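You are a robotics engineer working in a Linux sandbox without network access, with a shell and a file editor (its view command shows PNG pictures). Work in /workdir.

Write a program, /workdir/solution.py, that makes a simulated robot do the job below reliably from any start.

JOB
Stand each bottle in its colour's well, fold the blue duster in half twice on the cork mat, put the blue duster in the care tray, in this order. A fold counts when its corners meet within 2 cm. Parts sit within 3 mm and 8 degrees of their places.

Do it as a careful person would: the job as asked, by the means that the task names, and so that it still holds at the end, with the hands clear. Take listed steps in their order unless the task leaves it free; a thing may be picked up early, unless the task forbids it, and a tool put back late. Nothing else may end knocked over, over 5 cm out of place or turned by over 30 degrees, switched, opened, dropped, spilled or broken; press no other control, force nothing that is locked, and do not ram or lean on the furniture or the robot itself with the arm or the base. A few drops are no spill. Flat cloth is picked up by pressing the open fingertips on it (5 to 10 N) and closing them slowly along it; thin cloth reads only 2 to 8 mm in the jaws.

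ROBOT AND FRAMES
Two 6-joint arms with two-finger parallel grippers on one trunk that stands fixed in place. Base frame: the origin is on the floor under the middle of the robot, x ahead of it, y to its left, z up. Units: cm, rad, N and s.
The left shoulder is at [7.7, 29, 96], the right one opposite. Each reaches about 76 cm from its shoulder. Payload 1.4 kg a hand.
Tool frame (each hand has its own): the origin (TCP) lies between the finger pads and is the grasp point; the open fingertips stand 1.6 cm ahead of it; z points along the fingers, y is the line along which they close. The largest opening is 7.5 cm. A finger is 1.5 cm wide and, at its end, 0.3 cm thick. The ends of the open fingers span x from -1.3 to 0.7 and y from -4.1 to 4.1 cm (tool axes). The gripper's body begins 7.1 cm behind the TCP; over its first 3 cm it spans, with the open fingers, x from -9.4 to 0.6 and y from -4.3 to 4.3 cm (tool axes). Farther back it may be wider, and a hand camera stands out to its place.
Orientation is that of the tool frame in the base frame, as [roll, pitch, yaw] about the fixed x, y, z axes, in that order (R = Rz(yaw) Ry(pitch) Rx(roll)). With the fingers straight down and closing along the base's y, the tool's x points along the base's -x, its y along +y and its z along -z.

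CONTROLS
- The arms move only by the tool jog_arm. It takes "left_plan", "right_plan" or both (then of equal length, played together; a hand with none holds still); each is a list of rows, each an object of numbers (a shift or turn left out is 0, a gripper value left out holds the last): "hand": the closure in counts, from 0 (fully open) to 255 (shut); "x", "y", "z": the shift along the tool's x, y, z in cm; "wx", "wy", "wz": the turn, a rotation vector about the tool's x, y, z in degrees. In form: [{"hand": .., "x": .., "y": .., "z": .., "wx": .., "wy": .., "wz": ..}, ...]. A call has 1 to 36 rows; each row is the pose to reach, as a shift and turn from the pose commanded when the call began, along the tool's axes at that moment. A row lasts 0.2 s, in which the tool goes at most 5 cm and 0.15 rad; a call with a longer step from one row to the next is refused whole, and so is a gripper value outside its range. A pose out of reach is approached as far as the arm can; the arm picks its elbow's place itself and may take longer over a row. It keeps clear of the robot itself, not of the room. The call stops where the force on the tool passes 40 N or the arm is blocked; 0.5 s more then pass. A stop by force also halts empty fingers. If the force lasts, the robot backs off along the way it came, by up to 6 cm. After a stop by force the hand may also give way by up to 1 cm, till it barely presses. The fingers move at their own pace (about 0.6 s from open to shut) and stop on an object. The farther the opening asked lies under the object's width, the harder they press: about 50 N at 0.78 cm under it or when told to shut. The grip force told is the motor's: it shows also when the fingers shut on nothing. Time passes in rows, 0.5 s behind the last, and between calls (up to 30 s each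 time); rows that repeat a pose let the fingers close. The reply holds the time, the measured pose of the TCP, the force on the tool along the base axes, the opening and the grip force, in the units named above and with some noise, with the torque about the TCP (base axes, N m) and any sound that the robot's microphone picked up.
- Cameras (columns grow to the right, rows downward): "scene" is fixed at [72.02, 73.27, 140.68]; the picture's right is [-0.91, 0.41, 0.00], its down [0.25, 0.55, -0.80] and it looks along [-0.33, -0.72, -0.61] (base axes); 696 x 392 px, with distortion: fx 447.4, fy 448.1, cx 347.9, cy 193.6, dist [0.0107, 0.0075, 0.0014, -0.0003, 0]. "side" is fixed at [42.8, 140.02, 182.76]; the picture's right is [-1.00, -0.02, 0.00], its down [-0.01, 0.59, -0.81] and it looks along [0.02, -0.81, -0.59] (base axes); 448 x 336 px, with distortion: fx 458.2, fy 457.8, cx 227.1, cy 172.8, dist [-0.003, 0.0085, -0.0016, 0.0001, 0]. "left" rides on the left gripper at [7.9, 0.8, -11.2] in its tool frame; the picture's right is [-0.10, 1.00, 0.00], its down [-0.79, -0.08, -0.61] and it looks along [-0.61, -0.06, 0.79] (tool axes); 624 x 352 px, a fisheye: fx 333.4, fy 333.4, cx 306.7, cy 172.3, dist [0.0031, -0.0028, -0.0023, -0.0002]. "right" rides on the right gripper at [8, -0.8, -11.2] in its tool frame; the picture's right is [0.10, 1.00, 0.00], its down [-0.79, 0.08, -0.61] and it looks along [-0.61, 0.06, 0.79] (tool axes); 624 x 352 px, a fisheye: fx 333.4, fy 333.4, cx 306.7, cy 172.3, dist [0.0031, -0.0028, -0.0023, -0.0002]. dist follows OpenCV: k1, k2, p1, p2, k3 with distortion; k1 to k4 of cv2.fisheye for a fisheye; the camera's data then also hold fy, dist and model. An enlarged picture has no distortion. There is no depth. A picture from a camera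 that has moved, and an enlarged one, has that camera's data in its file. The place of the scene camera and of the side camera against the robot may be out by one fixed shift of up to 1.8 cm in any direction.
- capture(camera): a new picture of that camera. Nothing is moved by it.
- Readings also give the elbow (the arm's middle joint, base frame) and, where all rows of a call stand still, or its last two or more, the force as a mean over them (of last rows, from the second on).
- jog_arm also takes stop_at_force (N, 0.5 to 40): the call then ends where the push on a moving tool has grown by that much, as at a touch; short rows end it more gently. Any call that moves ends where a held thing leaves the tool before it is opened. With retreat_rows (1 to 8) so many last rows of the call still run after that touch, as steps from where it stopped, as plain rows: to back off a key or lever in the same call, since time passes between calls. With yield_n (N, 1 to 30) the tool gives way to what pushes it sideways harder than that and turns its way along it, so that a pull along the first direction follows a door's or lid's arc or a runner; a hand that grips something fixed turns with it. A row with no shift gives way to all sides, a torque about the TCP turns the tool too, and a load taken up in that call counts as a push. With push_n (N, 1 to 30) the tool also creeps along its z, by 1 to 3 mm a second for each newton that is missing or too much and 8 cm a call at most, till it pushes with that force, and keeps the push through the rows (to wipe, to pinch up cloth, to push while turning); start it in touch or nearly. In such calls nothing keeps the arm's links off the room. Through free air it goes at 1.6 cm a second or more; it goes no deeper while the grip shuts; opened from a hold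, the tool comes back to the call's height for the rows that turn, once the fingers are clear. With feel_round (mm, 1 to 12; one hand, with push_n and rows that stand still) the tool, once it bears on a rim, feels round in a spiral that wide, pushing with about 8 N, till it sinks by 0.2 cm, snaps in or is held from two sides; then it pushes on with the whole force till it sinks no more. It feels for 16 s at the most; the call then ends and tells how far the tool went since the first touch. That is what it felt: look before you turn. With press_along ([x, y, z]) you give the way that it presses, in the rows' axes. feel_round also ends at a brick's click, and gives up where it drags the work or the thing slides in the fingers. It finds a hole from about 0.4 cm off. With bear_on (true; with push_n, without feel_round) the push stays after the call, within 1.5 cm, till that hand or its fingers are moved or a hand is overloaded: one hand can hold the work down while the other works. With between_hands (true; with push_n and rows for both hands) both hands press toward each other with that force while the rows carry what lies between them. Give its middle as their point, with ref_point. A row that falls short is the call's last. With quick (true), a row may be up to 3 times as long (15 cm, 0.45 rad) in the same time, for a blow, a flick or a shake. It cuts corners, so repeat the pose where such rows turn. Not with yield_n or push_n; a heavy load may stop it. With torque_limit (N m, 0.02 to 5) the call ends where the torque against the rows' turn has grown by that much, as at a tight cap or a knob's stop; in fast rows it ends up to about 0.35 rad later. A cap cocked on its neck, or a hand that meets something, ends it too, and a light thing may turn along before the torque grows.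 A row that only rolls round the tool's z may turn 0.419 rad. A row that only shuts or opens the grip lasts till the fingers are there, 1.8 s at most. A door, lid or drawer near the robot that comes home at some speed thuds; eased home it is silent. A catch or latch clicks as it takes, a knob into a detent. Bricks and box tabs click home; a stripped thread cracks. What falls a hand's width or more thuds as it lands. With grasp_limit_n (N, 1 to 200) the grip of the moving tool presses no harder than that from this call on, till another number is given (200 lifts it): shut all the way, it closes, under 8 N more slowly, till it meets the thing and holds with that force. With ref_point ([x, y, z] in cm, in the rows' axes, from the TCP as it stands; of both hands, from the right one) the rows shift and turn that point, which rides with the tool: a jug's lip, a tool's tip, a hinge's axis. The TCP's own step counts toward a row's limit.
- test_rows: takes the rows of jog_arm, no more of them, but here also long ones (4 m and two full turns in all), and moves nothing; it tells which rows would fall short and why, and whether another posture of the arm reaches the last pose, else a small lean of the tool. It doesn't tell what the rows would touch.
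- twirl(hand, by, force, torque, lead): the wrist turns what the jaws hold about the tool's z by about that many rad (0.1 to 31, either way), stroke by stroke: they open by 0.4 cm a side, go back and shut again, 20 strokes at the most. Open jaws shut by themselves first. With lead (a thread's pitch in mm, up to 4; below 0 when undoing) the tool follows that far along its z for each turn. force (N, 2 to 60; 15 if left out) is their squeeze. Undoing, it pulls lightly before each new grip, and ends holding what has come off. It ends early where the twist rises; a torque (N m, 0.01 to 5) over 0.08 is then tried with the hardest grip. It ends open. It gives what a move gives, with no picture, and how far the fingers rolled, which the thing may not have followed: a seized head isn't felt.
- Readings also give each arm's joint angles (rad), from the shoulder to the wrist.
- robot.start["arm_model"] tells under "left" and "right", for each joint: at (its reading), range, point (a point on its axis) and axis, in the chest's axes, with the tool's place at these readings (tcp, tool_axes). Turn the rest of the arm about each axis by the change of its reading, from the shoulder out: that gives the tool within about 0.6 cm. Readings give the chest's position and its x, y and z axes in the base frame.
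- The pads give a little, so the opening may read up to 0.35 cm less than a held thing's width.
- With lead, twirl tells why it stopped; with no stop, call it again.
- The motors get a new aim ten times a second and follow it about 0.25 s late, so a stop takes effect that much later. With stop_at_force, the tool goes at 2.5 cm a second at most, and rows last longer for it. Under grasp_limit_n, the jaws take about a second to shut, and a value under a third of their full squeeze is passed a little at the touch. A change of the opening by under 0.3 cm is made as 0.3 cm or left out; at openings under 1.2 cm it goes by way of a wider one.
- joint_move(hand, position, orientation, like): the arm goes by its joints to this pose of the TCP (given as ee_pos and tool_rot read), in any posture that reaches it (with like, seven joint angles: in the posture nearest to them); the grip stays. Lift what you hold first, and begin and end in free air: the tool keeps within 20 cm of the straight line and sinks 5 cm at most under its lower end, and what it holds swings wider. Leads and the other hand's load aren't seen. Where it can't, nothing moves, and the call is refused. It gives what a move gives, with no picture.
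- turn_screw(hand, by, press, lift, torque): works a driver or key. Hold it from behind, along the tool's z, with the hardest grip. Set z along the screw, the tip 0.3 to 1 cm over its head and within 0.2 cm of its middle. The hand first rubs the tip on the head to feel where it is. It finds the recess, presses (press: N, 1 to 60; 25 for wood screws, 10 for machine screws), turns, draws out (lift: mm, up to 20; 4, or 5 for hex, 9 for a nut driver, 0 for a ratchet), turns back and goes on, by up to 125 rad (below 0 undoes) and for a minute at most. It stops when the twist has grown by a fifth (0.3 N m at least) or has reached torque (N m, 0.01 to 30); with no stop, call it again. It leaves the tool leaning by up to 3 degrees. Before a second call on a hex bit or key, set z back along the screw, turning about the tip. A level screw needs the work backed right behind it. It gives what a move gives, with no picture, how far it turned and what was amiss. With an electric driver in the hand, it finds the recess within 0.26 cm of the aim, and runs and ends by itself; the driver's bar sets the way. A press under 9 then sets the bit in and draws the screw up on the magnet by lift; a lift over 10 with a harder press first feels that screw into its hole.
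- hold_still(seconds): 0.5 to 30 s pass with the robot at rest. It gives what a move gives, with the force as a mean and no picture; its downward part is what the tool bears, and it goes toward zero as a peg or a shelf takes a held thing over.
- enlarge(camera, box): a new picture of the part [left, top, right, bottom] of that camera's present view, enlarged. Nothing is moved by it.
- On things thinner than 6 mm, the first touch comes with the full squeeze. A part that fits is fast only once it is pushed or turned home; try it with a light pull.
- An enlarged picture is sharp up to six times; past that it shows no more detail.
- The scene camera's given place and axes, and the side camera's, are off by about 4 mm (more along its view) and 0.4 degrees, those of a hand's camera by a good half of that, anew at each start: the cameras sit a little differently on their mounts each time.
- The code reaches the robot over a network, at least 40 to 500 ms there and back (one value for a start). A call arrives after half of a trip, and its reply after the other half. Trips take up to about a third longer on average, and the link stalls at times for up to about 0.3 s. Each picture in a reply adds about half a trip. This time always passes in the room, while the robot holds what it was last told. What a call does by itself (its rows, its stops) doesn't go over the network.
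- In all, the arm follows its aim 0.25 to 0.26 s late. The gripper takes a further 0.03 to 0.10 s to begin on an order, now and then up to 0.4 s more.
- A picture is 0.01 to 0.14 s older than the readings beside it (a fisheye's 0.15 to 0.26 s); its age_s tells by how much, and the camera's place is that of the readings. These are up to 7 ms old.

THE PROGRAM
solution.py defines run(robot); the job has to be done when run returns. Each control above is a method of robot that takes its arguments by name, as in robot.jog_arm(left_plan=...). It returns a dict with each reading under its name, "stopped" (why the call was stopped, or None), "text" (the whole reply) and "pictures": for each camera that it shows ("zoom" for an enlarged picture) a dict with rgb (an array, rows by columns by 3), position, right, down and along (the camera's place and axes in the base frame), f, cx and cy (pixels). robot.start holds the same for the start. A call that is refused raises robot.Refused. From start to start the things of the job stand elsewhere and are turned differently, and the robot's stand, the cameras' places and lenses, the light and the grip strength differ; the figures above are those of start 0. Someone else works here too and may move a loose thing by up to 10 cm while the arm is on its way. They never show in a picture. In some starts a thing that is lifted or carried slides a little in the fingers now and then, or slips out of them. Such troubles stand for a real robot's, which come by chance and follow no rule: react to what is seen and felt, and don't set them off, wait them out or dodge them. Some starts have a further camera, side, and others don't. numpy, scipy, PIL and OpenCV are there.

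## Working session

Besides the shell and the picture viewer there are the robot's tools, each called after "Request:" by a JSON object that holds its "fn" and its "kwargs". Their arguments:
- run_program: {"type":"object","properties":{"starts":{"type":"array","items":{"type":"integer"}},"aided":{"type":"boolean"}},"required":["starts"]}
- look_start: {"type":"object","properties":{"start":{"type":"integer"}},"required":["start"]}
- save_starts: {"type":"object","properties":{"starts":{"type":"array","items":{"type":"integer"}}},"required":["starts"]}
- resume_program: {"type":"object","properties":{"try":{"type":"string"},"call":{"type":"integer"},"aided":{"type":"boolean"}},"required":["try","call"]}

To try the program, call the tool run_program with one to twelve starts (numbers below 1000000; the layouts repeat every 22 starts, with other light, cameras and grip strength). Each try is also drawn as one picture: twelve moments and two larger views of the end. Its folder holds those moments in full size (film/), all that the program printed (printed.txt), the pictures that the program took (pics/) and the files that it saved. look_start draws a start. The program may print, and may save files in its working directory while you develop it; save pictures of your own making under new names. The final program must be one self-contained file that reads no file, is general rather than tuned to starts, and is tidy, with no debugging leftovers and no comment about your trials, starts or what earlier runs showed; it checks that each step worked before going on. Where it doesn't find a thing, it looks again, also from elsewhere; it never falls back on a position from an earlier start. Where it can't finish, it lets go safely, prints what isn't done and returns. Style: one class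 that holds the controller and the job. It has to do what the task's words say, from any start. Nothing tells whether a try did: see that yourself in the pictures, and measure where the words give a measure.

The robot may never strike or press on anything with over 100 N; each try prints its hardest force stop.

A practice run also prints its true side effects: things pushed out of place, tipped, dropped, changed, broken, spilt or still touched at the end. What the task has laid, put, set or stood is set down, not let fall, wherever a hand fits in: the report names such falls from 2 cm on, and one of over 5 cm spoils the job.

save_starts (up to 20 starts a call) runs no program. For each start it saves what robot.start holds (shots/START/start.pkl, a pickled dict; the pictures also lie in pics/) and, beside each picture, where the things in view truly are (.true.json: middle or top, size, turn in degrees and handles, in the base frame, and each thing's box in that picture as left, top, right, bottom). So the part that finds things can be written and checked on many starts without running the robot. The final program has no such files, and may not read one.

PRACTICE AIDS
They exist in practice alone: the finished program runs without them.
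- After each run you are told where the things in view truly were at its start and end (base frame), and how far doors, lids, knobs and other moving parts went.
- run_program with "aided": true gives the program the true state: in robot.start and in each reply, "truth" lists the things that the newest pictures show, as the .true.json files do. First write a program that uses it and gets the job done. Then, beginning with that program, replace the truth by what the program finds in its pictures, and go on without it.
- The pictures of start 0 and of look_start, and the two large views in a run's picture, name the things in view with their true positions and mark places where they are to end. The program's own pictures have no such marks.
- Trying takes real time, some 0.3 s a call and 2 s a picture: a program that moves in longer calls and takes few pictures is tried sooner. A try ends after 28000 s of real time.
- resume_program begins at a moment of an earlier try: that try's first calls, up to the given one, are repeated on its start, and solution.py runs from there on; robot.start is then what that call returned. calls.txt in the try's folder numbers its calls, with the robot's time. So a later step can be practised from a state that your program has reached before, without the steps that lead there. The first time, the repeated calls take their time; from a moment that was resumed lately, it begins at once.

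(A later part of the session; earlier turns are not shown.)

```bash
cd /workdir; cat src/00_head.py src/30_ctl.py
```

```text
"""Stand three bottles in their wells, fold the duster twice on the cork mat, put it in the tray.

Lengths are in cm and angles in rad unless a name says otherwise. All places are in a world
frame that is tied to the cork mat: its edges locate the fixed cameras and calibrate both arms.
"""
import itertools
import time
from types import SimpleNamespace

import cv2
import numpy as np
from scipy import ndimage
from scipy.optimize import least_squares
from scipy.spatial.transform import Rotation

HANDS = ("left", "right")
SIDES = {"left": 1, "right": -1}
UP = np.array([0.0, 0.0, 1.0])
AHEAD = np.array([1.0, 0.0])
DOWN = np.diag([-1.0, 1.0, -1.0])
SQUARE = np.array([[-0.5, -0.5], [0.5, -0.5], [0.5, 0.5], [-0.5, 0.5]])

# The gripper.
FULL_OPENING = 7.5
FINGERTIP = np.array([0.2, 0.0, 1.6])
STEADYING_TIME = 0.35  # s: a hand camera's picture is older than the readings
# Balls (x, y, z, radius in tool axes) that hold the hand behind its fingers, camera included.
HAND_BALLS = np.array([
    [-2, -2.2, -8.6, 2.7], [-2, 2.2, -8.6, 2.7], [-7, -2.2, -8.6, 2.7], [-7, 2.2, -8.6, 2.7],
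    [-4.4, 0, -12.5, 3.8], [-4.4, 0, -17, 4.2], [-9, 0, -17, 3.8],
    [1.5, 0, -12, 1.1], [3.5, 0, -12, 1.1], [5.5, 0, -12, 1.1], [8.2, 0, -11.7, 2.0]])
# The same for one finger, with y counted from its pad.
FINGER_BALLS = np.array([[0, 0.2, 0.9, 0.7], [-0.8, 0.4, -1, 1.1], [-1.8, 0.7, -3.2, 1.6],
                         [-2.5, 1.0, -5.6, 2.1], [-6, 1.0, -5.8, 2.0]])

# Balls at the corners by which the arms meet each other: in the axes of the tool, of the wrist's
# last and first link, and of the forearm.
TOOL_CORNERS = np.array([[-0.8, 3.6, 0.5, 0.5], [0, 5.3, -2.5, 0.5], [-1.4, 6.4, -8.8, 0.1],
                         [-5.1, 7.0, -6.2, 0.4], [-9.6, 5.8, -6.3, 0.5], [-9.2, 1.9, -9.9, 0.3],
                         [0, 1.4, -9.4, 0.4]])
ARM_CORNERS = (
    np.r_[TOOL_CORNERS, TOOL_CORNERS * [1, -1, 1, 1],
          [[-4.4, 0, -11.4, 1.7], [-4.7, 0, -15.9, 3], [1.4, 0, -12.3, 0.6], [5, 0, -12.8, 0.4],
           [9, 0, -12.2, 0.9]]],
    np.array([[-1.2, 0, -1.4, 2.9]]),
    np.array([[-7.1, 0, 0.5, 3.1], [-6.8, 0, -2.3, 3], [1.2, 0, -1.4, 2.5]]),
    np.array([[0.2, 0, 0.6, 4.8], [-0.4, 0, -3.5, 3.8], [-0.4, 0, -8.7, 2.5], [-0.9, 0, -13.8, 2.7],
              [0, 0, -19.7, 4], [0, 2.2, -24, 5], [0, -2.2, -24, 5]]))

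# How far out from a shoulder and how far up a hand camera meets the shelf and the arm's column.
SHELF_CORNER, COLUMN_CORNER = (12.0, -7.0), (8.0, 9.0)

HANDS_APART = 2.5
SPARE_MARGINS = np.array([0.1] * 6 + [0.15, 0.2, 0.2])
WRIST_GIVE = 0.001  # rad for each N cm on the wrist's pitch joint

# Sizes of the things of the job.
MAT_SIDE, MAT_THICKNESS = 42.0, 0.3
COLOURS = ("red", "yellow", "green")
BOTTLE_RADIUS, BOTTLE_HEIGHT, LABEL_SPAN = 1.78, 10.8, (2.5, 7.5)
CAP_RADIUS, CAP_SPAN, CAP_MIDDLE = 1.04, (8.95, 10.75), 9.85
RING_RADII = 2.07, 2.8
TRAY_SIZE, TRAY_HEIGHT, TRAY_FLOOR = np.array([29.6, 23.6]), 3.0, 0.6
BED_SIDE, WELLS_FROM_TRAY_MIDDLE, WELLS_FROM_TRAY_BED = 22.0, 11.6, 14.6

# How a bottle is handled: height of the grip on it, opening of the fingers, their force in N,
# the hand's distance for a last look, and the lift that clears the tray's rim.
BOTTLE_GRASP_HEIGHT, BOTTLE_OPENING, BOTTLE_GRIP, STAND_OFF, CARRY_HEIGHT = 5.8, 6.0, 40, 8.5, 4.0
FLATTEST_HOLD, LONGEST_SLIDE, SWING_HEIGHT = 0.8, 1.5, 13.0

# The duster's side, the cells of its map, and the push in N for a pinch.
DUSTER_SIDE, HALF_SIDE, SIZE_TOLERANCE, MAP_STEP = 29.7, 14.7, 1.2, 0.2
PINCH_FORCE = 7

# Ways of the fingertips that draw the hanging duster out: distances ahead and heights.
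DRAW_BY_EDGE = (-6, 27), (2, 21.5), (14, 10), (21, 4.5), (25, 3)
DRAW_BY_DIAGONAL = (-5, 21), (3, 16), (12, 7), (18, 3)
DRAW_BY_CORNER = (-3, 35), (6, 30), (18, 19), (25, 10)

# Spread of an arm's errors: joint offsets, sag of three joints, base shift, base turn,
# shift and turn of the hand camera on its mount.
ARM_SPREAD = np.r_[[0.035] * 6, [0.01] * 3, [2.0] * 3, [0.015] * 3, [0.2] * 3, [0.005] * 3]
CAMERA_SPREAD = np.r_[[1.0] * 3, [0.007] * 3]


class Unfinished(Exception):
    """A step of the job could not be done."""


class CareKitJob:
    """The controller of both arms and the job that they do."""

    def __init__(self, robot):
        self.robot = robot
        self.state = robot.start
        chest = np.array(self.state["chest position"])
        self.arms = {h: arm_geometry(self.state["arm_model"][h], chest) for h in HANDS}
        self.errors = {h: np.zeros(len(ARM_SPREAD)) for h in HANDS}
        self.edges_seen = {h: [] for h in HANDS}
        self.fixed = [name for name in robot.start["pictures"] if name not in HANDS]
        self.errors.update({name: np.zeros(6) for name in self.fixed})
        self.gains = {name: np.ones(3, np.float32) for name in self.errors}
        self.views = {name: self.make_view(name, picture)
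                      for name, picture in robot.start["pictures"].items()}
        self.mounts = {h: (self.views[h].given[0] - self.reading(h)[0]) @ self.reading(h)[1] for h in HANDS}
        self.mat = self.mat_yaw = self.bench = self.duster_place = None
        self.bottles, self.wells, self.seated, self.tray = {}, {}, set(), None
        self.dropped, self.lying, self.grip = set(), {}, None

    # ------------------------------------------------------------ cameras and calibration

    def make_view(self, name, picture):
        axes = np.array([picture[key] for key in ("right", "down", "along")], float).T
        view = SimpleNamespace(
            name=name, rgb=picture["rgb"] * self.gains[name],
            given=(np.array(picture["position"], float), Rotation.from_matrix(axes).as_matrix()),
            focal=np.array([picture["f"], picture.get("fy", picture["f"])]),
            centre=np.array([picture["cx"], picture["cy"]]),
            dist=np.array(picture.get("dist", np.zeros(5)), float),
            fisheye=picture.get("model") == "fisheye",
            tool=self.reading(name) if name in HANDS else None)
        return self.locate(view)

    def camera_pose(self, view, error):
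        position, axes = view.given
        if view.tool is None:
            return position + error[:3], turn(error[3:]) @ axes
        real = true_pose(self.arms[view.name], error, *view.tool)
        mount = view.tool[1].T
        return (real[0] + real[1] @ (mount @ (position - view.tool[0]) + error[15:18]),
                real[1] @ turn(error[18:]) @ mount @ axes)

    def locate(self, view):
        view.position, view.axes = self.camera_pose(view, self.errors[view.name])
        return view

    def mat_corners(self):
        return at_height(rectangle(self.mat, self.mat_yaw, MAT_SIDE), self.mat[2])

    def find_mat(self):
        """Search the fixed cameras' pictures for a cork square, then fit it and them exactly."""
        step, chest = 0.6, np.array(self.state["chest position"])
        grid = plane_grid(chest + [50, 0, 0], 66, step)
        cells = plane_grid(np.zeros(2), 0.62 * MAT_SIDE, step)
        best = -np.inf
        for z in chest[2] - np.arange(10, 36, 1.5):
            warm = sum(np.nan_to_num(np.clip(sample(
                warmth(self.views[name].rgb), project(self.views[name], at_height(grid, z))),
                0.02, 0.2) - 0.11) for name in self.fixed).astype(np.float32)
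            for yaw in np.radians(np.arange(-12, 13, 3)):
                depth = MAT_SIDE / 2 - abs(cells @ turn(UP * yaw)[:2, :2]).max(-1)
                template = np.sign(depth) * (abs(depth) < 2.5)
                score = cv2.filter2D(warm, -1, template.astype(np.float32))
                if score.max() > best:
                    best = score.max()
                    self.mat = at_height(grid.reshape(-1, 2)[score.argmax()], z)
                    self.mat_yaw = yaw
        for reach in (14, 6, 3):
            self.fit_mat(reach)
        self.bench, self.duster_place = self.mat[2] - MAT_THICKNESS, self.mat[:2]

    def balance(self, view):
        """Set a camera's colour gains so that the bench round the mat comes out mid grey."""
        corners = rectangle(self.mat, self.mat_yaw, MAT_SIDE + 4)
        band = np.linspace(corners, np.roll(corners, 1, 0), 40)
        values = np.nan_to_num(sample(view.rgb, project(view, at_height(band, self.bench))))
        values = values[(abs(warmth(values)) < 0.13) & (values.sum(-1) > 150)]
        if len(values) > 10:
            gain = (125 / np.median(values, 0)).astype(np.float32)
            self.gains[view.name] *= gain
            view.rgb *= gain

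    def look(self, name):
        """A new picture. One from a hand is taken once the arm has stopped swinging, and also
        refines that arm's calibration."""
        for _ in range(5):
            time.sleep(STEADYING_TIME * (name in HANDS))
            view = self.make_view(name, self.robot.capture(camera=name)["pictures"][name])
            if name not in HANDS:
                break
            if norm(view.tool[0] + view.tool[1] @ self.mounts[name] - view.given[0]) < 0.15:
                self.calibrate(view)
                break
            self.state = self.robot.hold_still(seconds=0.7)
        self.views[name] = view
        return view

    def look_closer(self, name, points):
        """An enlarged picture that holds these points, as far as the camera sees them."""
        size = self.views[name].rgb.shape[1::-1]
        pixels = project(self.views[name], points).reshape(-1, 2)
        low, high = np.clip([pixels.min(0), pixels.max(0)], 0, size)
        if (high - low).min() < 12:
            return self.look(name)
        reply = self.robot.enlarge(camera=name, box=[int(edge) for edge in (*low, *high)])
        return self.make_view(name, reply["pictures"]["zoom"])

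    def fit_mat(self, reach):
        middle, yaw = self.mat, self.mat_yaw
        seen = {name: mat_edge_rays(self.views[name], self.mat_corners(), reach)
                for name in self.fixed}
        seen = {name: edges for name, edges in seen.items() if edges}
        if not seen:
            raise Unfinished("the cork mat was not found")

        def misfit(x):
            parts = [x[4:] / np.tile(CAMERA_SPREAD, len(seen))]
            for error, (name, (rays, ends)) in zip(x[4:].reshape(-1, 6), seen.items()):
                moved = (ends - middle) @ turn(UP * x[3]).T + middle + x[:3]
                miss = edge_misfit(*self.camera_pose(self.views[name], error), rays, moved)
                parts.append(np.arcsinh(miss / 0.5))
            return np.concatenate(parts)

        start = np.concatenate([np.zeros(4)] + [self.errors[name] for name in seen])
        x = least_squares(misfit, start, x_scale="jac").x
        self.mat, self.mat_yaw = middle + x[:3], yaw + x[3]
        for error, name in zip(x[4:].reshape(-1, 6), seen):
            self.errors[name] = error
            self.locate(self.views[name])

    def calibrate(self, view):
        """Refine an arm's errors by the mat's edges in one more picture of its camera."""
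        hand, seen = view.name, self.edges_seen[view.name]

        def misfit(x, pictures):
            error = x * ARM_SPREAD
            return np.concatenate([x] + [
                np.arcsinh(edge_misfit(*self.camera_pose(v, error), *edges)) * 3 / len(edges[0]) ** 0.5
                for v, edges in pictures])

        seen[:] = seen[:4] + seen[4:][-6:]
        for reach in (36, 12, 4) if not seen else (16, 5) if len(seen) < 4 else (6,):
            edges = mat_edge_rays(view, self.mat_corners(), reach)
            if edges is None:
                return
            fit = least_squares(misfit, self.errors[hand] / ARM_SPREAD,
                                args=(seen + [(view, edges)],), max_nfev=12)
            self.errors[hand] = fit.x * ARM_SPREAD
            self.locate(view)
        seen.append((view, edges))

    # ------------------------------------------------------------ moving

    def reading(self, hand):
        return (np.array(self.state[hand + "_ee_pos"], float),
                Rotation.from_euler("xyz", self.state[hand + "_tool_rot"]).as_matrix())

    def pose(self, hand):
        return true_pose(self.arms[hand], self.errors[hand], *self.reading(hand))

    def opening(self, hand):
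        return self.state[hand + "_gripper_width"]

    def jog(self, plans, **options):
        self.state = self.robot.jog_arm(**{h + "_plan": rows for h, rows in plans.items()}, **options)
        return self.state["stopped"] or ("out of reach" if "out of reach" in self.state["text"] else None)

    def move(self, paths, speed=4.0, opening=None, **options):
        """Lead hands in step along straight lines through world poses, `speed` cm a row; they
        start and stop at half of that, to swing less.

        Returns why the robot stopped early, or None."""
        begin = {hand: self.reading(hand) for hand in paths}
        track = {hand: [begin[hand]] for hand in paths}
        stops = list(zip(*paths.values()))
        for goals in stops:
            legs = {}
            for hand, goal in zip(paths, goals):
                position, axes = read_pose(self.arms[hand], self.errors[hand], *goal)
                start = track[hand][-1]
                legs[hand] = start, position - start[0], turn_vector(start[1].T @ axes)
            count = int(max(max(norm(shift) / speed, norm(spin) / 0.14)
                            for _, shift, spin in legs.values())) + 1
            parts = np.unique([*range(1, count + 1), *[0.5] * (goals is stops[0]),
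                               *[count - 0.5] * (goals is stops[-1])]) / count
            for hand, (start, shift, spin) in legs.items():
                track[hand] += [(start[0] + shift * part, start[1] @ turn(spin * part)) for part in parts]
        for first in range(0, len(track[hand]) - 1, 36):
            plans = {}
            for hand, poses in track.items():
                origin, axes = poses[first]
                plans[hand] = [make_row(axes.T @ (p - origin), turn_vector(axes.T @ r), opening)
                               for p, r in poses[first + 1:first + 37]]
            if stopped := self.jog(plans, **options):
                return stopped
        return None

    def shift(self, hand, by, **options):
        position, axes = self.pose(hand)
        return self.move({hand: [(position + by, axes)]}, **options)

    def settle(self, goals, within=0.12):
        """Work off what the soft joints leave of the way to these poses."""
        for _ in range(4):
            off = {hand: [goal] for hand, goal in goals.items()
                   if norm(self.pose(hand)[0] - goal[0]) > within}
            if not off or self.move(off):
                return

    def set_fingers(self, hands, opening, **options):
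        return self.jog({hand: [make_row(opening=opening)] for hand in hands}, **options)

    def margins(self, hand, pose):
        """How far a world pose stays from the arm's limits and its camera from the robot's body."""
        arm, error = self.arms[hand], self.errors[hand]
        real = true_pose(arm, error, *pose)
        position, axes = 2 * pose[0] - real[0], pose[1] @ real[1].T @ pose[1]
        camera = position + axes @ HAND_BALLS[-1, :3] - arm.base
        shelf = max(camera[0] - SHELF_CORNER[0], camera[2] - SHELF_CORNER[1])
        column = max(norm(camera[:2]) - COLUMN_CORNER[0], camera[2] - COLUMN_CORNER[1])
        return np.append(inverse(arm, position, axes)[1], [shelf / 8, column / 8])

    def margin(self, hand, pose):
        return self.margins(hand, pose).min()

    def outward(self, hand, point):
        return bearing(point[:2] - self.arms[hand].base[:2])

    def reachable(self, hand, position, tilt=0.3, roll=0.0, heading=None):
        """The pose at this place whose lean is nearest to `tilt` and well within reach."""
        heading = self.outward(hand, position) if heading is None else heading
        poses = [(np.asarray(position, float), tool_axes(heading, lean, roll))
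                 for lean in sorted(np.arange(0, 1.7, 0.06), key=lambda lean: abs(lean - tilt))]
        return max(poses, key=lambda pose: min(self.margin(hand, pose), 0.14))

    def body(self, hand, pose, opening):
        """Centres and radii of balls that hold the fingers, the hand and the forearm."""
        finger = FINGER_BALLS + [0, opening / 2, 0, 0]
        balls = np.r_[finger, finger * [1, -1, 1, 1], HAND_BALLS]
        arm = self.arms[hand]
        points = forward(arm, inverse(arm, *pose)[0])[2]
        return (np.r_[pose[0] + balls[:, :3] @ pose[1].T, np.linspace(points[3], points[2], 5)],
                np.r_[balls[:, 3], [4.5] * 5])

    def ground(self, place):
        """The point under a place on the tray's floor, the mat or the bench."""
        if abs((place[:2] - self.mat[:2]) @ turn(UP * self.mat_yaw)[:2, :2]).max() < MAT_SIDE / 2:
            return at_height(place, self.mat[2])
        local = abs((place[:2] - self.tray.middle) @ turn(UP * self.tray.yaw)[:2, :2])
        return at_height(place, self.bench + TRAY_FLOOR * (local < TRAY_SIZE / 2).all())

    def past_rim(self, places):
        """How far places are inside the tray's bed (above 0) or outside the tray (below 0)."""
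        axes = turn(UP * self.tray.yaw)[:2, :2]
        inside = BED_SIDE / 2 - abs((places[..., :2] - self.tray.bed) @ axes).max(-1)
        outside = abs((places[..., :2] - self.tray.middle) @ axes) - TRAY_SIZE / 2
        return np.maximum(inside, 0) - norm(np.maximum(outside, 0))

    def clearance(self, centres, radii, ignore=None):
        """Least gap between balls and the bench, the tray and the bottles."""
        gaps = [centres[:, 2] - self.bench]
        if self.tray is not None:
            past = self.past_rim(centres)
            gaps += [np.hypot(past, np.maximum(gaps[0] - TRAY_HEIGHT, 0)), gaps[0] - TRAY_FLOOR * (past > 0)]
        for colour, foot in self.bottles.items():
            if colour != ignore:
                aside, above = norm(centres[:, :2] - foot[:2]), centres[:, 2] - foot[2]
                for radius, top in ((BOTTLE_RADIUS, CAP_SPAN[0]), (CAP_RADIUS, CAP_SPAN[1])):
                    gaps.append(norm(np.maximum(np.c_[aside - radius, above - top], 0)))
        return (np.min(gaps, 0) - radii).min()

    def gaps(self, poses):
        """Gaps between the arms at these poses; a hand without one stays where it is."""
        return gaps_between(*(arm_corners(self.arms[hand], *(poses.get(hand) or self.pose(hand)))
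                              for hand in HANDS))

    def stances_for(self, places, wishes, start=None, level=()):
        """Stances near to those wished that put hands' fingertips at each of these sets of points,
        within reach and clear of each other and the room, and what they lack of that.

        A hand without a point stays where it is. A `level` one has both fingertips equally high."""
        hands = list(places[0])
        still = {hand: self.pose(hand) for hand in HANDS if hand not in hands}

        def misfit(x):
            stances, soft, hard = dict(zip(hands, x.reshape(-1, 3))), [], []
            for hand, stance in stances.items():
                soft += [*(stance - wishes[hand]) * [1, 1, 1 + (hand in level)],
                         20 * (hand in level) * stance_axes(stance)[2, 1]]
            for tips in places:
                poses = {hand: self.tip_pose(tips[hand], stances[hand]) for hand in hands}
                for hand, (position, axes) in poses.items():
                    hard += [*(25 * (SPARE_MARGINS - self.margins(hand, (position, axes)))),
                             1.2 - self.clearance(position + HAND_BALLS[:, :3] @ axes.T, HAND_BALLS[:, 3])]
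                hard += list(HANDS_APART - self.gaps(poses | still))
            return np.r_[soft, np.maximum(hard, 0)]

        def descend(x):
            return least_squares(misfit, x, x_scale=0.3, ftol=1e-3, xtol=1e-3, max_nfev=30)

        guesses = [[start[hand]] if start else
                   [wishes[hand] + np.r_[lean * direction(self.outward(hand, tip)), 0] for lean in (0, 0.7)]
                   for hand, tip in places[0].items()]
        fit = min((descend(descend(np.concatenate(guess)).x) for guess in itertools.product(*guesses)),
                  key=lambda fit: fit.cost)
        return dict(zip(hands, fit.x.reshape(-1, 3))), fit.fun[4 * len(hands):].max()

    @staticmethod
    def tip_pose(tip, stance):
        axes = stance_axes(stance)
        return tip - axes @ FINGERTIP, axes

    def tip(self, hand):
        position, axes = self.pose(hand)
        return position + axes @ FINGERTIP

    def stance(self, hand):
        position, axes = self.pose(hand)
        stance, outward = stance_of(axes), self.outward(hand, position)
        return np.r_[stance[:2], outward + wrap(stance[2] - outward)]

    def lead(self, ways, wishes=None, speed=3.5, **options):
        """Lead fingertips in step along straight lines through points, while the hands turn
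        evenly into the stances wished."""
        if not ways:
            return None
        first = {hand: self.stance(hand) for hand in ways}
        wishes = wishes or {hand: upright(stance[2]) for hand, stance in first.items()}
        points = np.array([[self.tip(hand), *way] for hand, way in ways.items()])
        turns = max(norm(wishes[hand] - first[hand]) for hand in ways)
        lengths = norm(np.diff(points, axis=1)).max(0) + 0.01
        counts = (lengths * max(1 / 7, turns / lengths.sum() / 0.5)).astype(int) + 1
        steps = np.concatenate([np.linspace(points[:, k], points[:, k + 1], count + 1)[1:]
                                for k, count in enumerate(counts)])
        stances, paths = first, {hand: [] for hand in ways}
        for k, step in enumerate(steps):
            left = 1 - (k + 1) / len(steps)
            tips = dict(zip(ways, step))
            stances = self.stances_for([tips], {h: wishes[h] + left * (first[h] - wishes[h]) for h in ways},
                                       stances)[0]
            for hand in ways:
                paths[hand].append(self.tip_pose(tips[hand], stances[hand]))
        return self.move(paths, speed=speed, **options)

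    def joint_path(self, hand, goal, paces):
        """Poses along a turn of all joints, arched upward as far as the way needs. With `paces`
        under 1 the arm swings and the wrist rolls early, over 1 late."""
        def room(pose):
            return min(self.clearance(*self.body(hand, pose, 5)), 3 + 8 * self.margins(hand, pose)[-2:].min())

        arm, start = self.arms[hand], self.pose(hand)
        first, last = inverse(arm, *start)[0], inverse(arm, *goal)[0]
        parts = np.linspace(0, 1, 13)[1:-1]
        enough, paths = min(3.0, room(start), room(goal)) - 0.3, []
        for lift in (0, 0.12, 0.25, 0.4, 0.55):
            joints = first + parts[:, None] ** np.r_[paces[0], [1] * 4, paces[1]] * (last - first)
            joints[:, 1] -= lift * np.sin(np.pi * parts) ** 0.5
            path = [forward(arm, angles)[:2] for angles in joints]
            paths.append((min(map(room, path)), path))
            if paths[-1][0] > enough:
                break
        return max(paths, key=lambda option: option[0])[1] + [goal]

    def travel(self, goals, opening=None):
        """Move hands through free air to these poses, past each other."""
        options = []
        for paces in itertools.product((1, 3, 0.4), (1, 0.3, 3)):
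            paths = {hand: self.joint_path(hand, goal, paces) for hand, goal in goals.items()}
            gaps = [self.gaps(dict(zip(paths, poses))).min() for poses in zip(*paths.values())]
            options.append((min(gaps), paces, paths))
            if min(gaps) > min(HANDS_APART, gaps[0], gaps[-1]) - 0.3:
                break
        _, paces, paths = max(options, key=lambda option: option[0])
        length = max(norm(self.pose(h)[0] - goal[0]) + 30 * norm(turn_vector(self.pose(h)[1].T @ goal[1]))
                     for h, goal in goals.items())
        every = 2 if length > 60 or paces != (1, 1) else 3 if length > 20 else 6
        return self.move({hand: path[every - 1::every] for hand, path in paths.items()},
                         speed=4.8, opening=opening)

    def lookout(self, hand, heading, out=22.0, height=23.0):
        """A pose near the shoulder from which the hand's camera overlooks the bench."""
        place = self.arms[hand].base[:2] + out * direction(heading)
        return self.reachable(hand, at_height(place, self.bench + height), 0.0)

    def get_bearings(self):
        """Find the mat and calibrate the cameras and the arms by it."""
        self.find_mat()
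        for hand in HANDS:
            self.calibrate(self.views[hand])
        for view in self.views.values():
            self.balance(view)
        toward = {hand: self.outward(hand, self.mat) for hand in HANDS}
        for left, right in (((toward["left"] - 0.2, 33, 17), (toward["right"] - 0.25, 36, 21)),
                            ((toward["left"] + 0.3, 22, 23), (toward["right"] - 0.5, 22, 23))):
            self.travel({"left": self.lookout("left", *left), "right": self.lookout("right", *right)})
            for hand in HANDS:
                self.look(hand)

    def note(self, *values):
        pass
```

```bash
cd /workdir; cat src/50_duster.py src/20_outline.py
```

```text
    # ------------------------------------------------------------ seeing the duster

    def duster_votes(self, view, grid):
        """For cells on the mat's plane: 1 where a view shows the duster, -1 where it shows none."""
        rgb = np.nan_to_num(sample(view.rgb, project(view, at_height(grid, self.mat[2] + 0.1))))
        warm, light = warmth(rgb), rgb.sum(-1)
        inside = MAT_SIDE / 2 - abs((grid - self.mat[:2]) @ turn(UP * self.mat_yaw)[:2, :2]).max(-1)
        bare = np.where(inside > 0.3, warm > 0.06, (warm > -0.07) & (light > 220) & (light < 560))
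        return (warm < -0.08).astype(np.float32) - bare

    def look_at_duster(self, hands=("left",)):
        """Map the duster from the fixed cameras and these hands' cameras."""
        grid = plane_grid(self.duster_place, 34, MAP_STEP)
        around = at_height(rectangle(self.duster_place, 0, 50), self.mat[2])
        views = [self.look_closer(name, around) for name in self.fixed]
        views += [self.look(hand) for hand in hands]
        votes = np.array([self.duster_votes(view, grid) for view in views])
        mask = ndimage.binary_opening((votes.max(0) > 0) & (votes.min(0) >= 0), iterations=2)
        parts, count = ndimage.label(mask)
        if count == 0:
            return None
        mask = ndimage.binary_fill_holes(parts == 1 + np.bincount(parts[mask])[1:].argmax())
        return make_map(grid, mask, ~votes.any(0), views)

    def overlook(self, hand, point):
        """A pose from which a hand's camera sees the place past its own fingers."""
        base = self.arms[hand].base[:2]
        place = base + unit(point - base) * np.clip(norm(point - base) - 19, 20, 42)
        place[1] = min(place[1], -8) if hand == "right" else max(place[1], 12)
        return self.reachable(hand, at_height(place, self.mat[2] + 29), 0.2)

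    def survey_duster(self, keeper=None):
        """Stand back and map the duster; look from elsewhere too where a part is hidden.

        The `keeper` is a hand that goes on holding it."""
        free = [hand for hand in HANDS if hand != keeper]
        for attempt, hands in enumerate((free[:1], free[:1], free)):
            place = self.work_place() + [6, DUSTER_SIDE / 2] if keeper else self.duster_place
            self.travel({hand: self.overlook(hand, place) if hand in hands
                         else self.lookout(hand, 0.1) for hand in free}, FULL_OPENING)
            duster = self.look_at_duster(hands)
            if duster is not None:
                self.duster_place = duster.middle
                if keeper or duster.hidden < 3 or attempt == 2:
                    return duster
        raise Unfinished("the duster was not found")

    def shift_seen(self, hand, duster, point, sight):
        """How far a hand's camera sees the duster's outline, within `sight` of a point, off the
        map's; or None if the duster isn't there any more."""
        view, flat, reach = self.look(hand), box_of(duster).filled > 0.95, 6
        missing = (self.duster_votes(view, duster.grid)[duster.mask] < 0).mean()
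        votes = self.duster_votes(view, plane_grid(point, sight, MAP_STEP))
        depth = duster.depth_at(plane_grid(point, sight + reach * MAP_STEP, MAP_STEP))
        match = cv2.matchTemplate(np.sign(depth).astype(np.float32), votes, cv2.TM_CCORR)
        depth = depth[reach:-reach, reach:-reach]
        misfit = (abs(votes).sum() - match) / 2 / (abs(votes[abs(depth) < 0.5]).sum() + 1)
        shifts = -plane_grid(np.zeros(2), reach * MAP_STEP, MAP_STEP)
        best = (misfit + 0.04 * norm(shifts) ** 2).argmin()
        self.note("seen", hand, shifts.reshape(-1, 2)[best], misfit.flat[best], misfit[reach, reach], missing)
        if flat and missing > 0.08:
            return None
        if misfit.flat[best] < 0.45:
            return shifts.reshape(-1, 2)[best]
        return np.zeros(2) if (votes[depth > 0] < 0).mean() < 0.2 and misfit.flat[best] < 3 - 2 * flat else None

    # ------------------------------------------------------------ pinching the duster

    def on_mat(self, place, height=0.0):
        return at_height(place, self.mat[2] + height)

    def pinch_stances(self, spots, holding=()):
        """The stances in which hands pinch at their spots, or None if there are none. A hand
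        that is `holding` the duster keeps its fingertips in place and leans to make room."""
        places = [{hand: self.tip(hand) for hand in holding} for _ in range(2)]
        wishes = {hand: self.stance(hand) for hand in holding}
        for hand, spot in spots.items():
            outward = self.outward(hand, spot.anchor)
            facing = outward + wrap(bearing(spot.inward) + np.pi / 2 - outward, np.pi)
            places[0][hand] = self.on_mat(spot.anchor - spot.inward * spot.slide * spot.width / 2, 1.5)
            places[1][hand] = self.on_mat(spot.anchor + 0.5 * direction(outward), -0.5)
            wishes[hand] = upright(facing if spot.facing is None else spot.facing)
        stances, lack = self.stances_for(places, wishes, level=spots)
        self.note("stances", {h: np.degrees(v).round() for h, v in stances.items()}, lack, *[np.degrees(wishes[h][2]) for h in spots])
        fit = all(norm(stances[hand][:2]) < 1.05 and abs(stances[hand][2] - wishes[hand][2]) < 0.85
                  for hand in spots)
        return stances if fit and lack < 0.9 else None

    def hover(self, places, height, stances):
        """Poses that hold hands' fingertips over places on the mat."""
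        return {hand: self.tip_pose(self.on_mat(place, height), stances[hand])
                for hand, place in places.items()}

    def press(self, hand, spot):
        """Bear on the duster and shut the fingers; in a scoop, the outer one does the sliding
        and is kept lower by the thickness of the layers.

        The wrist is turned against the give that the push causes in it."""
        (position, axes), tip, arm = self.pose(hand), self.tip(hand), self.arms[hand]
        wrist = forward(arm, inverse(arm, position, axes)[0])[2][3]
        hinge = at_height(across(direction(self.outward(hand, wrist))), 0)
        spin = -WRIST_GIVE * spot.push * (np.cross(tip - wrist, UP) @ hinge) * hinge
        swing, down = np.cross(spin, position - wrist), (self.mat[2] - 0.8 - tip[2]) * UP
        closing = at_height(unit(axes[:2, 1]) * np.sign(axes[:2, 1] @ spot.inward), 0)

        def row(sunk, braced, opening, led=0.0):
            tilt = turn(np.cross(closing, UP) * np.arcsin(spot.step / max(opening, 2.2)) * min(2 * sunk, 1))
            still = tip + closing * (spot.slide * spot.width / 2 + led * spot.lead) + spot.step * UP
            moved = still - tilt @ (tip - position + closing * spot.slide * opening / 2) - position
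            return make_row((moved + down * sunk + swing * braced) @ axes,
                            turn_vector(turn(spin * braced) @ tilt) @ axes, opening)

        rows = [row(sunk, braced, spot.width)
                for sunk, braced in ((0.25, 0), (0.5, 0), (0.75, 0.1), (1, 0.5), (1, 1), (1, 1))]
        rows += [row(1, 1, spot.width, led) for led in (0.5, 1)]
        rows += [row(1, 1, opening, 1) for opening in np.linspace(spot.width, 0, int(spot.width / 0.55) + 1)[1:]]
        self.jog({hand: rows}, push_n=spot.push, press_along=(-UP @ axes).tolist(), grasp_limit_n=200)
        self.set_fingers([hand], 0)
        return swing + closing * spot.lead, spin

    def ease_up(self, braces, height):
        """Take back the push and the wrists' turn of a pinch, and lift by about this height."""
        plans = {}
        for hand, (swing, spin) in braces.items():
            axes = self.pose(hand)[1]
            plans[hand] = [make_row(part * ((height + 2) * UP - swing) @ axes, -part * spin @ axes)
                           for part in (0.33, 0.67, 1)]
        self.jog(plans)

    def pinch(self, spots, stances, duster, lift=2.5):
        """Pinch the duster at a spot for each hand and lift it a little. Tells whether all hold it."""
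        for hand in stances.keys() - spots.keys():
            if norm(stances[hand] - self.stance(hand)) > 0.05:
                self.move({hand: [self.tip_pose(self.tip(hand), stances[hand])]})
        places = {}
        for hand, spot in spots.items():
            closing = unit(stance_axes(stances[hand])[:2, 1])
            places[hand] = spot.anchor - closing * np.sign(closing @ spot.inward) * spot.slide * spot.width / 2
        above = self.stances_for([{hand: self.on_mat(places[hand], 7) for hand in spots}], stances, stances)[0]
        self.travel(self.hover(places, 7, above), max(spot.width for spot in spots.values()))
        for hand, spot in spots.items():
            shift = self.shift_seen(hand, duster, places[hand], spot.sight)
            if shift is None or norm(self.tip(hand)[:2] - places[hand]) > 4:
                return False
            places[hand] += shift
        for height in (2.0, 0.9):
            self.move({hand: [pose] for hand, pose in self.hover(places, height, stances).items()}, speed=2.5)
        if any(norm(self.tip(hand) - self.on_mat(places[hand])) > 3.5 for hand in spots):
            return False
        braces = {}
        for hand, spot in spots.items():
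            self.note("tip off", hand, self.tip(hand) - self.on_mat(places[hand]), self.stance(hand))
            braces[hand] = self.press(hand, spot)
            self.note("pressed", hand, self.tip(hand) - self.on_mat(spot.anchor))
        self.ease_up(braces, lift)
        self.note("lifted", *[self.opening(hand) for hand in spots], *[self.tip(h) - self.on_mat(p.anchor) for h, p in spots.items()])
        return self.holds_duster(*spots)

    def try_pinch(self, spots, duster, lift=2.5, holding=()):
        stances = self.pinch_stances(spots, holding)
        self.planned(duster, spots)
        return stances is not None and self.pinch(spots, stances, duster, lift)

    def holds_duster(self, *hands):
        return all(0.06 < self.opening(hand) < 2.5 for hand in hands)

    def sweep(self, lanes, way, path, wishes, speed=2.5):
        """Lead fingertips side by side along a way, through distances from their lanes' starts
        and heights over the mat."""
        return self.lead({hand: [self.on_mat(start + distance * way, height) for distance, height in path]
                          for hand, start in lanes.items()}, wishes, speed)

    def release(self, wipes, opening=2.5):
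        """Open hands, stroke the tips that they held flat by these shifts, and lift them clear."""
        stances = {hand: self.stance(hand) for hand in wipes}
        self.set_fingers(wipes, opening)
        self.lead({hand: [self.tip(hand) + at_height(wipe, 0), self.tip(hand) + at_height(1.2 * wipe, 6)]
                   for hand, wipe in wipes.items()}, stances, speed=2.5)

    def let_go(self, hands):
        """Set down what these hands may hold of the duster, open them and lift them clear."""
        holders = [hand for hand in hands if self.holds_duster(hand)]
        self.sweep({hand: self.tip(hand)[:2] for hand in holders}, AHEAD, [(0, 1.5)], None)
        if low := [hand for hand in hands if self.tip(hand)[2] < self.mat[2] + 5]:
            self.release({hand: 2 * AHEAD * (hand in holders) for hand in low}, 4.5)

# ---------------------------------------------------------------- the duster's outline

def make_map(grid, mask, unseen, views):
    """The duster seen from above: its area, outline and the corners of that outline."""
    depth = MAP_STEP * ndimage.gaussian_filter(
        ndimage.distance_transform_edt(mask) - ndimage.distance_transform_edt(~mask), 1)

    def depth_at(points):
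        cells = np.moveaxis((points - grid[0, 0])[..., ::-1] / MAP_STEP, -1, 0)
        return ndimage.map_coordinates(depth, cells.reshape(2, -1), order=1,
                                       mode="nearest").reshape(cells.shape[1:])

    contour = max(cv2.findContours(mask.astype(np.uint8), cv2.RETR_EXTERNAL,
                                   cv2.CHAIN_APPROX_NONE)[0], key=len)
    outline = grid[0, 0] + MAP_STEP * contour[::-1, 0]
    ahead, behind = (np.roll(outline, steps, 0) - outline for steps in (-11, 11))
    angles = np.arctan2((across(ahead) * behind).sum(1), (ahead * behind).sum(1)) % (2 * np.pi)
    angles = ndimage.gaussian_filter1d(angles, 1.5, mode="wrap")
    sharpest = angles == ndimage.minimum_filter1d(angles, 21, mode="wrap")
    hidden = unseen & (abs(depth + 0.7) < 0.25)
    cut_off = ndimage.uniform_filter(1.0 * hidden, 15)[contour[::-1, 0, 1], contour[::-1, 0, 0]] > 0.06
    return SimpleNamespace(
        grid=grid, mask=mask, views=views, depth_at=depth_at, outline=outline, angles=angles,
        tips=np.flatnonzero(sharpest & (angles < 2.6) & ~cut_off), middle=grid[mask].mean(0),
        area=mask.sum() * MAP_STEP ** 2, hidden=hidden.sum() * MAP_STEP ** 2 / 0.5)


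def scoop(rim, inward, bite=3.25, width=4.2, facing=None, step=0.0, lead=0.0):
    """A pinch at the rim: one finger holds the cloth down, the other comes from the bare mat.

    For several layers that one is kept lower by `step`, and it may start early by `lead`."""
    return SimpleNamespace(anchor=rim + bite * inward, inward=inward, width=width, facing=facing, slide=1.0,
                           step=step, lead=lead, push=PINCH_FORCE - (step > 0) - (lead > 0), sight=5)


def ridge(place, facing):
    """A pinch inside the outline: both fingers slide, and push up a ridge between them."""
    return SimpleNamespace(anchor=place, inward=across(direction(facing)), width=4.5, facing=facing,
                           slide=0.0, step=0.0, lead=0.0, push=PINCH_FORCE, sight=17)


def spot_at_tip(duster, tip):
    """A pinch along the middle of a tip of the outline."""
    point = duster.outline[tip]
    near = duster.grid[duster.mask & (norm(duster.grid - point) < 5)]
    return scoop(point, unit(near.mean(0) - point), 3.0)


def tips_by(duster, cost):
    """The tips of the outline, in the order of a cost of their places and of their bluntness."""
    costs = cost(duster.outline[duster.tips]) + 4 * np.maximum(duster.angles[duster.tips] - 1.8, 0)
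    return [tip for tip_cost, tip in sorted(zip(costs, duster.tips)) if tip_cost < costs.min() + 6]


def fit_corner(votes, grid, guess, inward, radius=4.5, reach=2.0):
    """Fit a square corner to a map of votes, near a guess of its place and its bisector.

    Returns its place, its bisector and the share of the cells round it that disagree."""
    cells = plane_grid(np.zeros(2), radius, MAP_STEP)
    disc = (norm(cells) <= radius).astype(np.float32)
    seen = cv2.filter2D(abs(votes), -1, disc, borderType=cv2.BORDER_CONSTANT)
    near = (norm(grid - guess) < reach) & (ndimage.uniform_filter(abs(votes), 13) > 0.8)
    best = SimpleNamespace(place=guess, inward=inward, wrong=1.0)
    for angle in bearing(inward) + np.radians(np.arange(-21, 22, 3)) if near.any() else ():
        depth = np.minimum(cells @ direction(angle + np.pi / 4), cells @ direction(angle - np.pi / 4))
        wedge = disc * np.clip(depth / 0.15, -1, 1).astype(np.float32)
        wrong = (1 - cv2.filter2D(votes, -1, wedge, borderType=cv2.BORDER_CONSTANT)[near] / seen[near]) / 2
        if wrong.min() < best.wrong:
            best = SimpleNamespace(place=grid[near][wrong.argmin()], inward=direction(angle),
                                   wrong=wrong.min())
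    return best


def corner_of(duster, guess, inward, radius=4.5):
    """The square corner of the duster's outline that is near a guess, as fit_corner gives it."""
    grid = plane_grid(guess, 7, MAP_STEP)
    return fit_corner(np.sign(duster.depth_at(grid)).astype(np.float32), grid, guess, inward, radius)


def clean_edge(duster):
    """The left and right corner of a whole, flat edge that faces the robot, or None."""
    corners = [corner_of(duster, duster.outline[tip], spot_at_tip(duster, tip).inward)
               for tip in duster.tips]
    for left, right in itertools.permutations(corners, 2):
        edge, wrong = left.place - right.place, max(left.wrong, right.wrong)
        ahead = -across(unit(edge))
        askew = max(abs(wrap(bearing(corner.inward) - bearing(ahead) + side * np.pi / 4))
                    for corner, side in ((left, 1), (right, -1)))
        if (ahead[0] > 0.7 and askew < 0.26 and wrong < 0.035
                and np.ptp(duster.outline @ ahead) > 0.65 * DUSTER_SIDE
                and DUSTER_SIDE - 3.4 + 60 * wrong < norm(edge) < DUSTER_SIDE + 1):
            return {"left": left, "right": right}
    return None


def box_of(duster):
    """The rectangle round the duster: its sides' ways and lengths, how well it is filled, and a
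    function that gives its points by their shares of the way ahead and to the left."""
    angle = wrap(np.radians(cv2.minAreaRect(duster.outline.astype(np.float32))[2]), np.pi / 2)
    ways = np.array([direction(angle), across(direction(angle))])
    low, high = np.percentile(duster.outline @ ways.T, [8, 92], axis=0)
    return SimpleNamespace(ahead=ways[0], left=ways[1], size=high - low,
                           filled=duster.area / np.prod(high - low),
                           at=lambda *shares: (low + shares * (high - low)) @ ways)


def folds_shown(box):
    """How many neat folds in half a box round the duster tells of, or None."""
    for folds, size in enumerate(([DUSTER_SIDE] * 2, [HALF_SIDE, DUSTER_SIDE], [HALF_SIDE] * 2)):
        if box.filled > 0.955 and (abs(box.size - size) < SIZE_TOLERANCE).all():
            return folds
    return None
```

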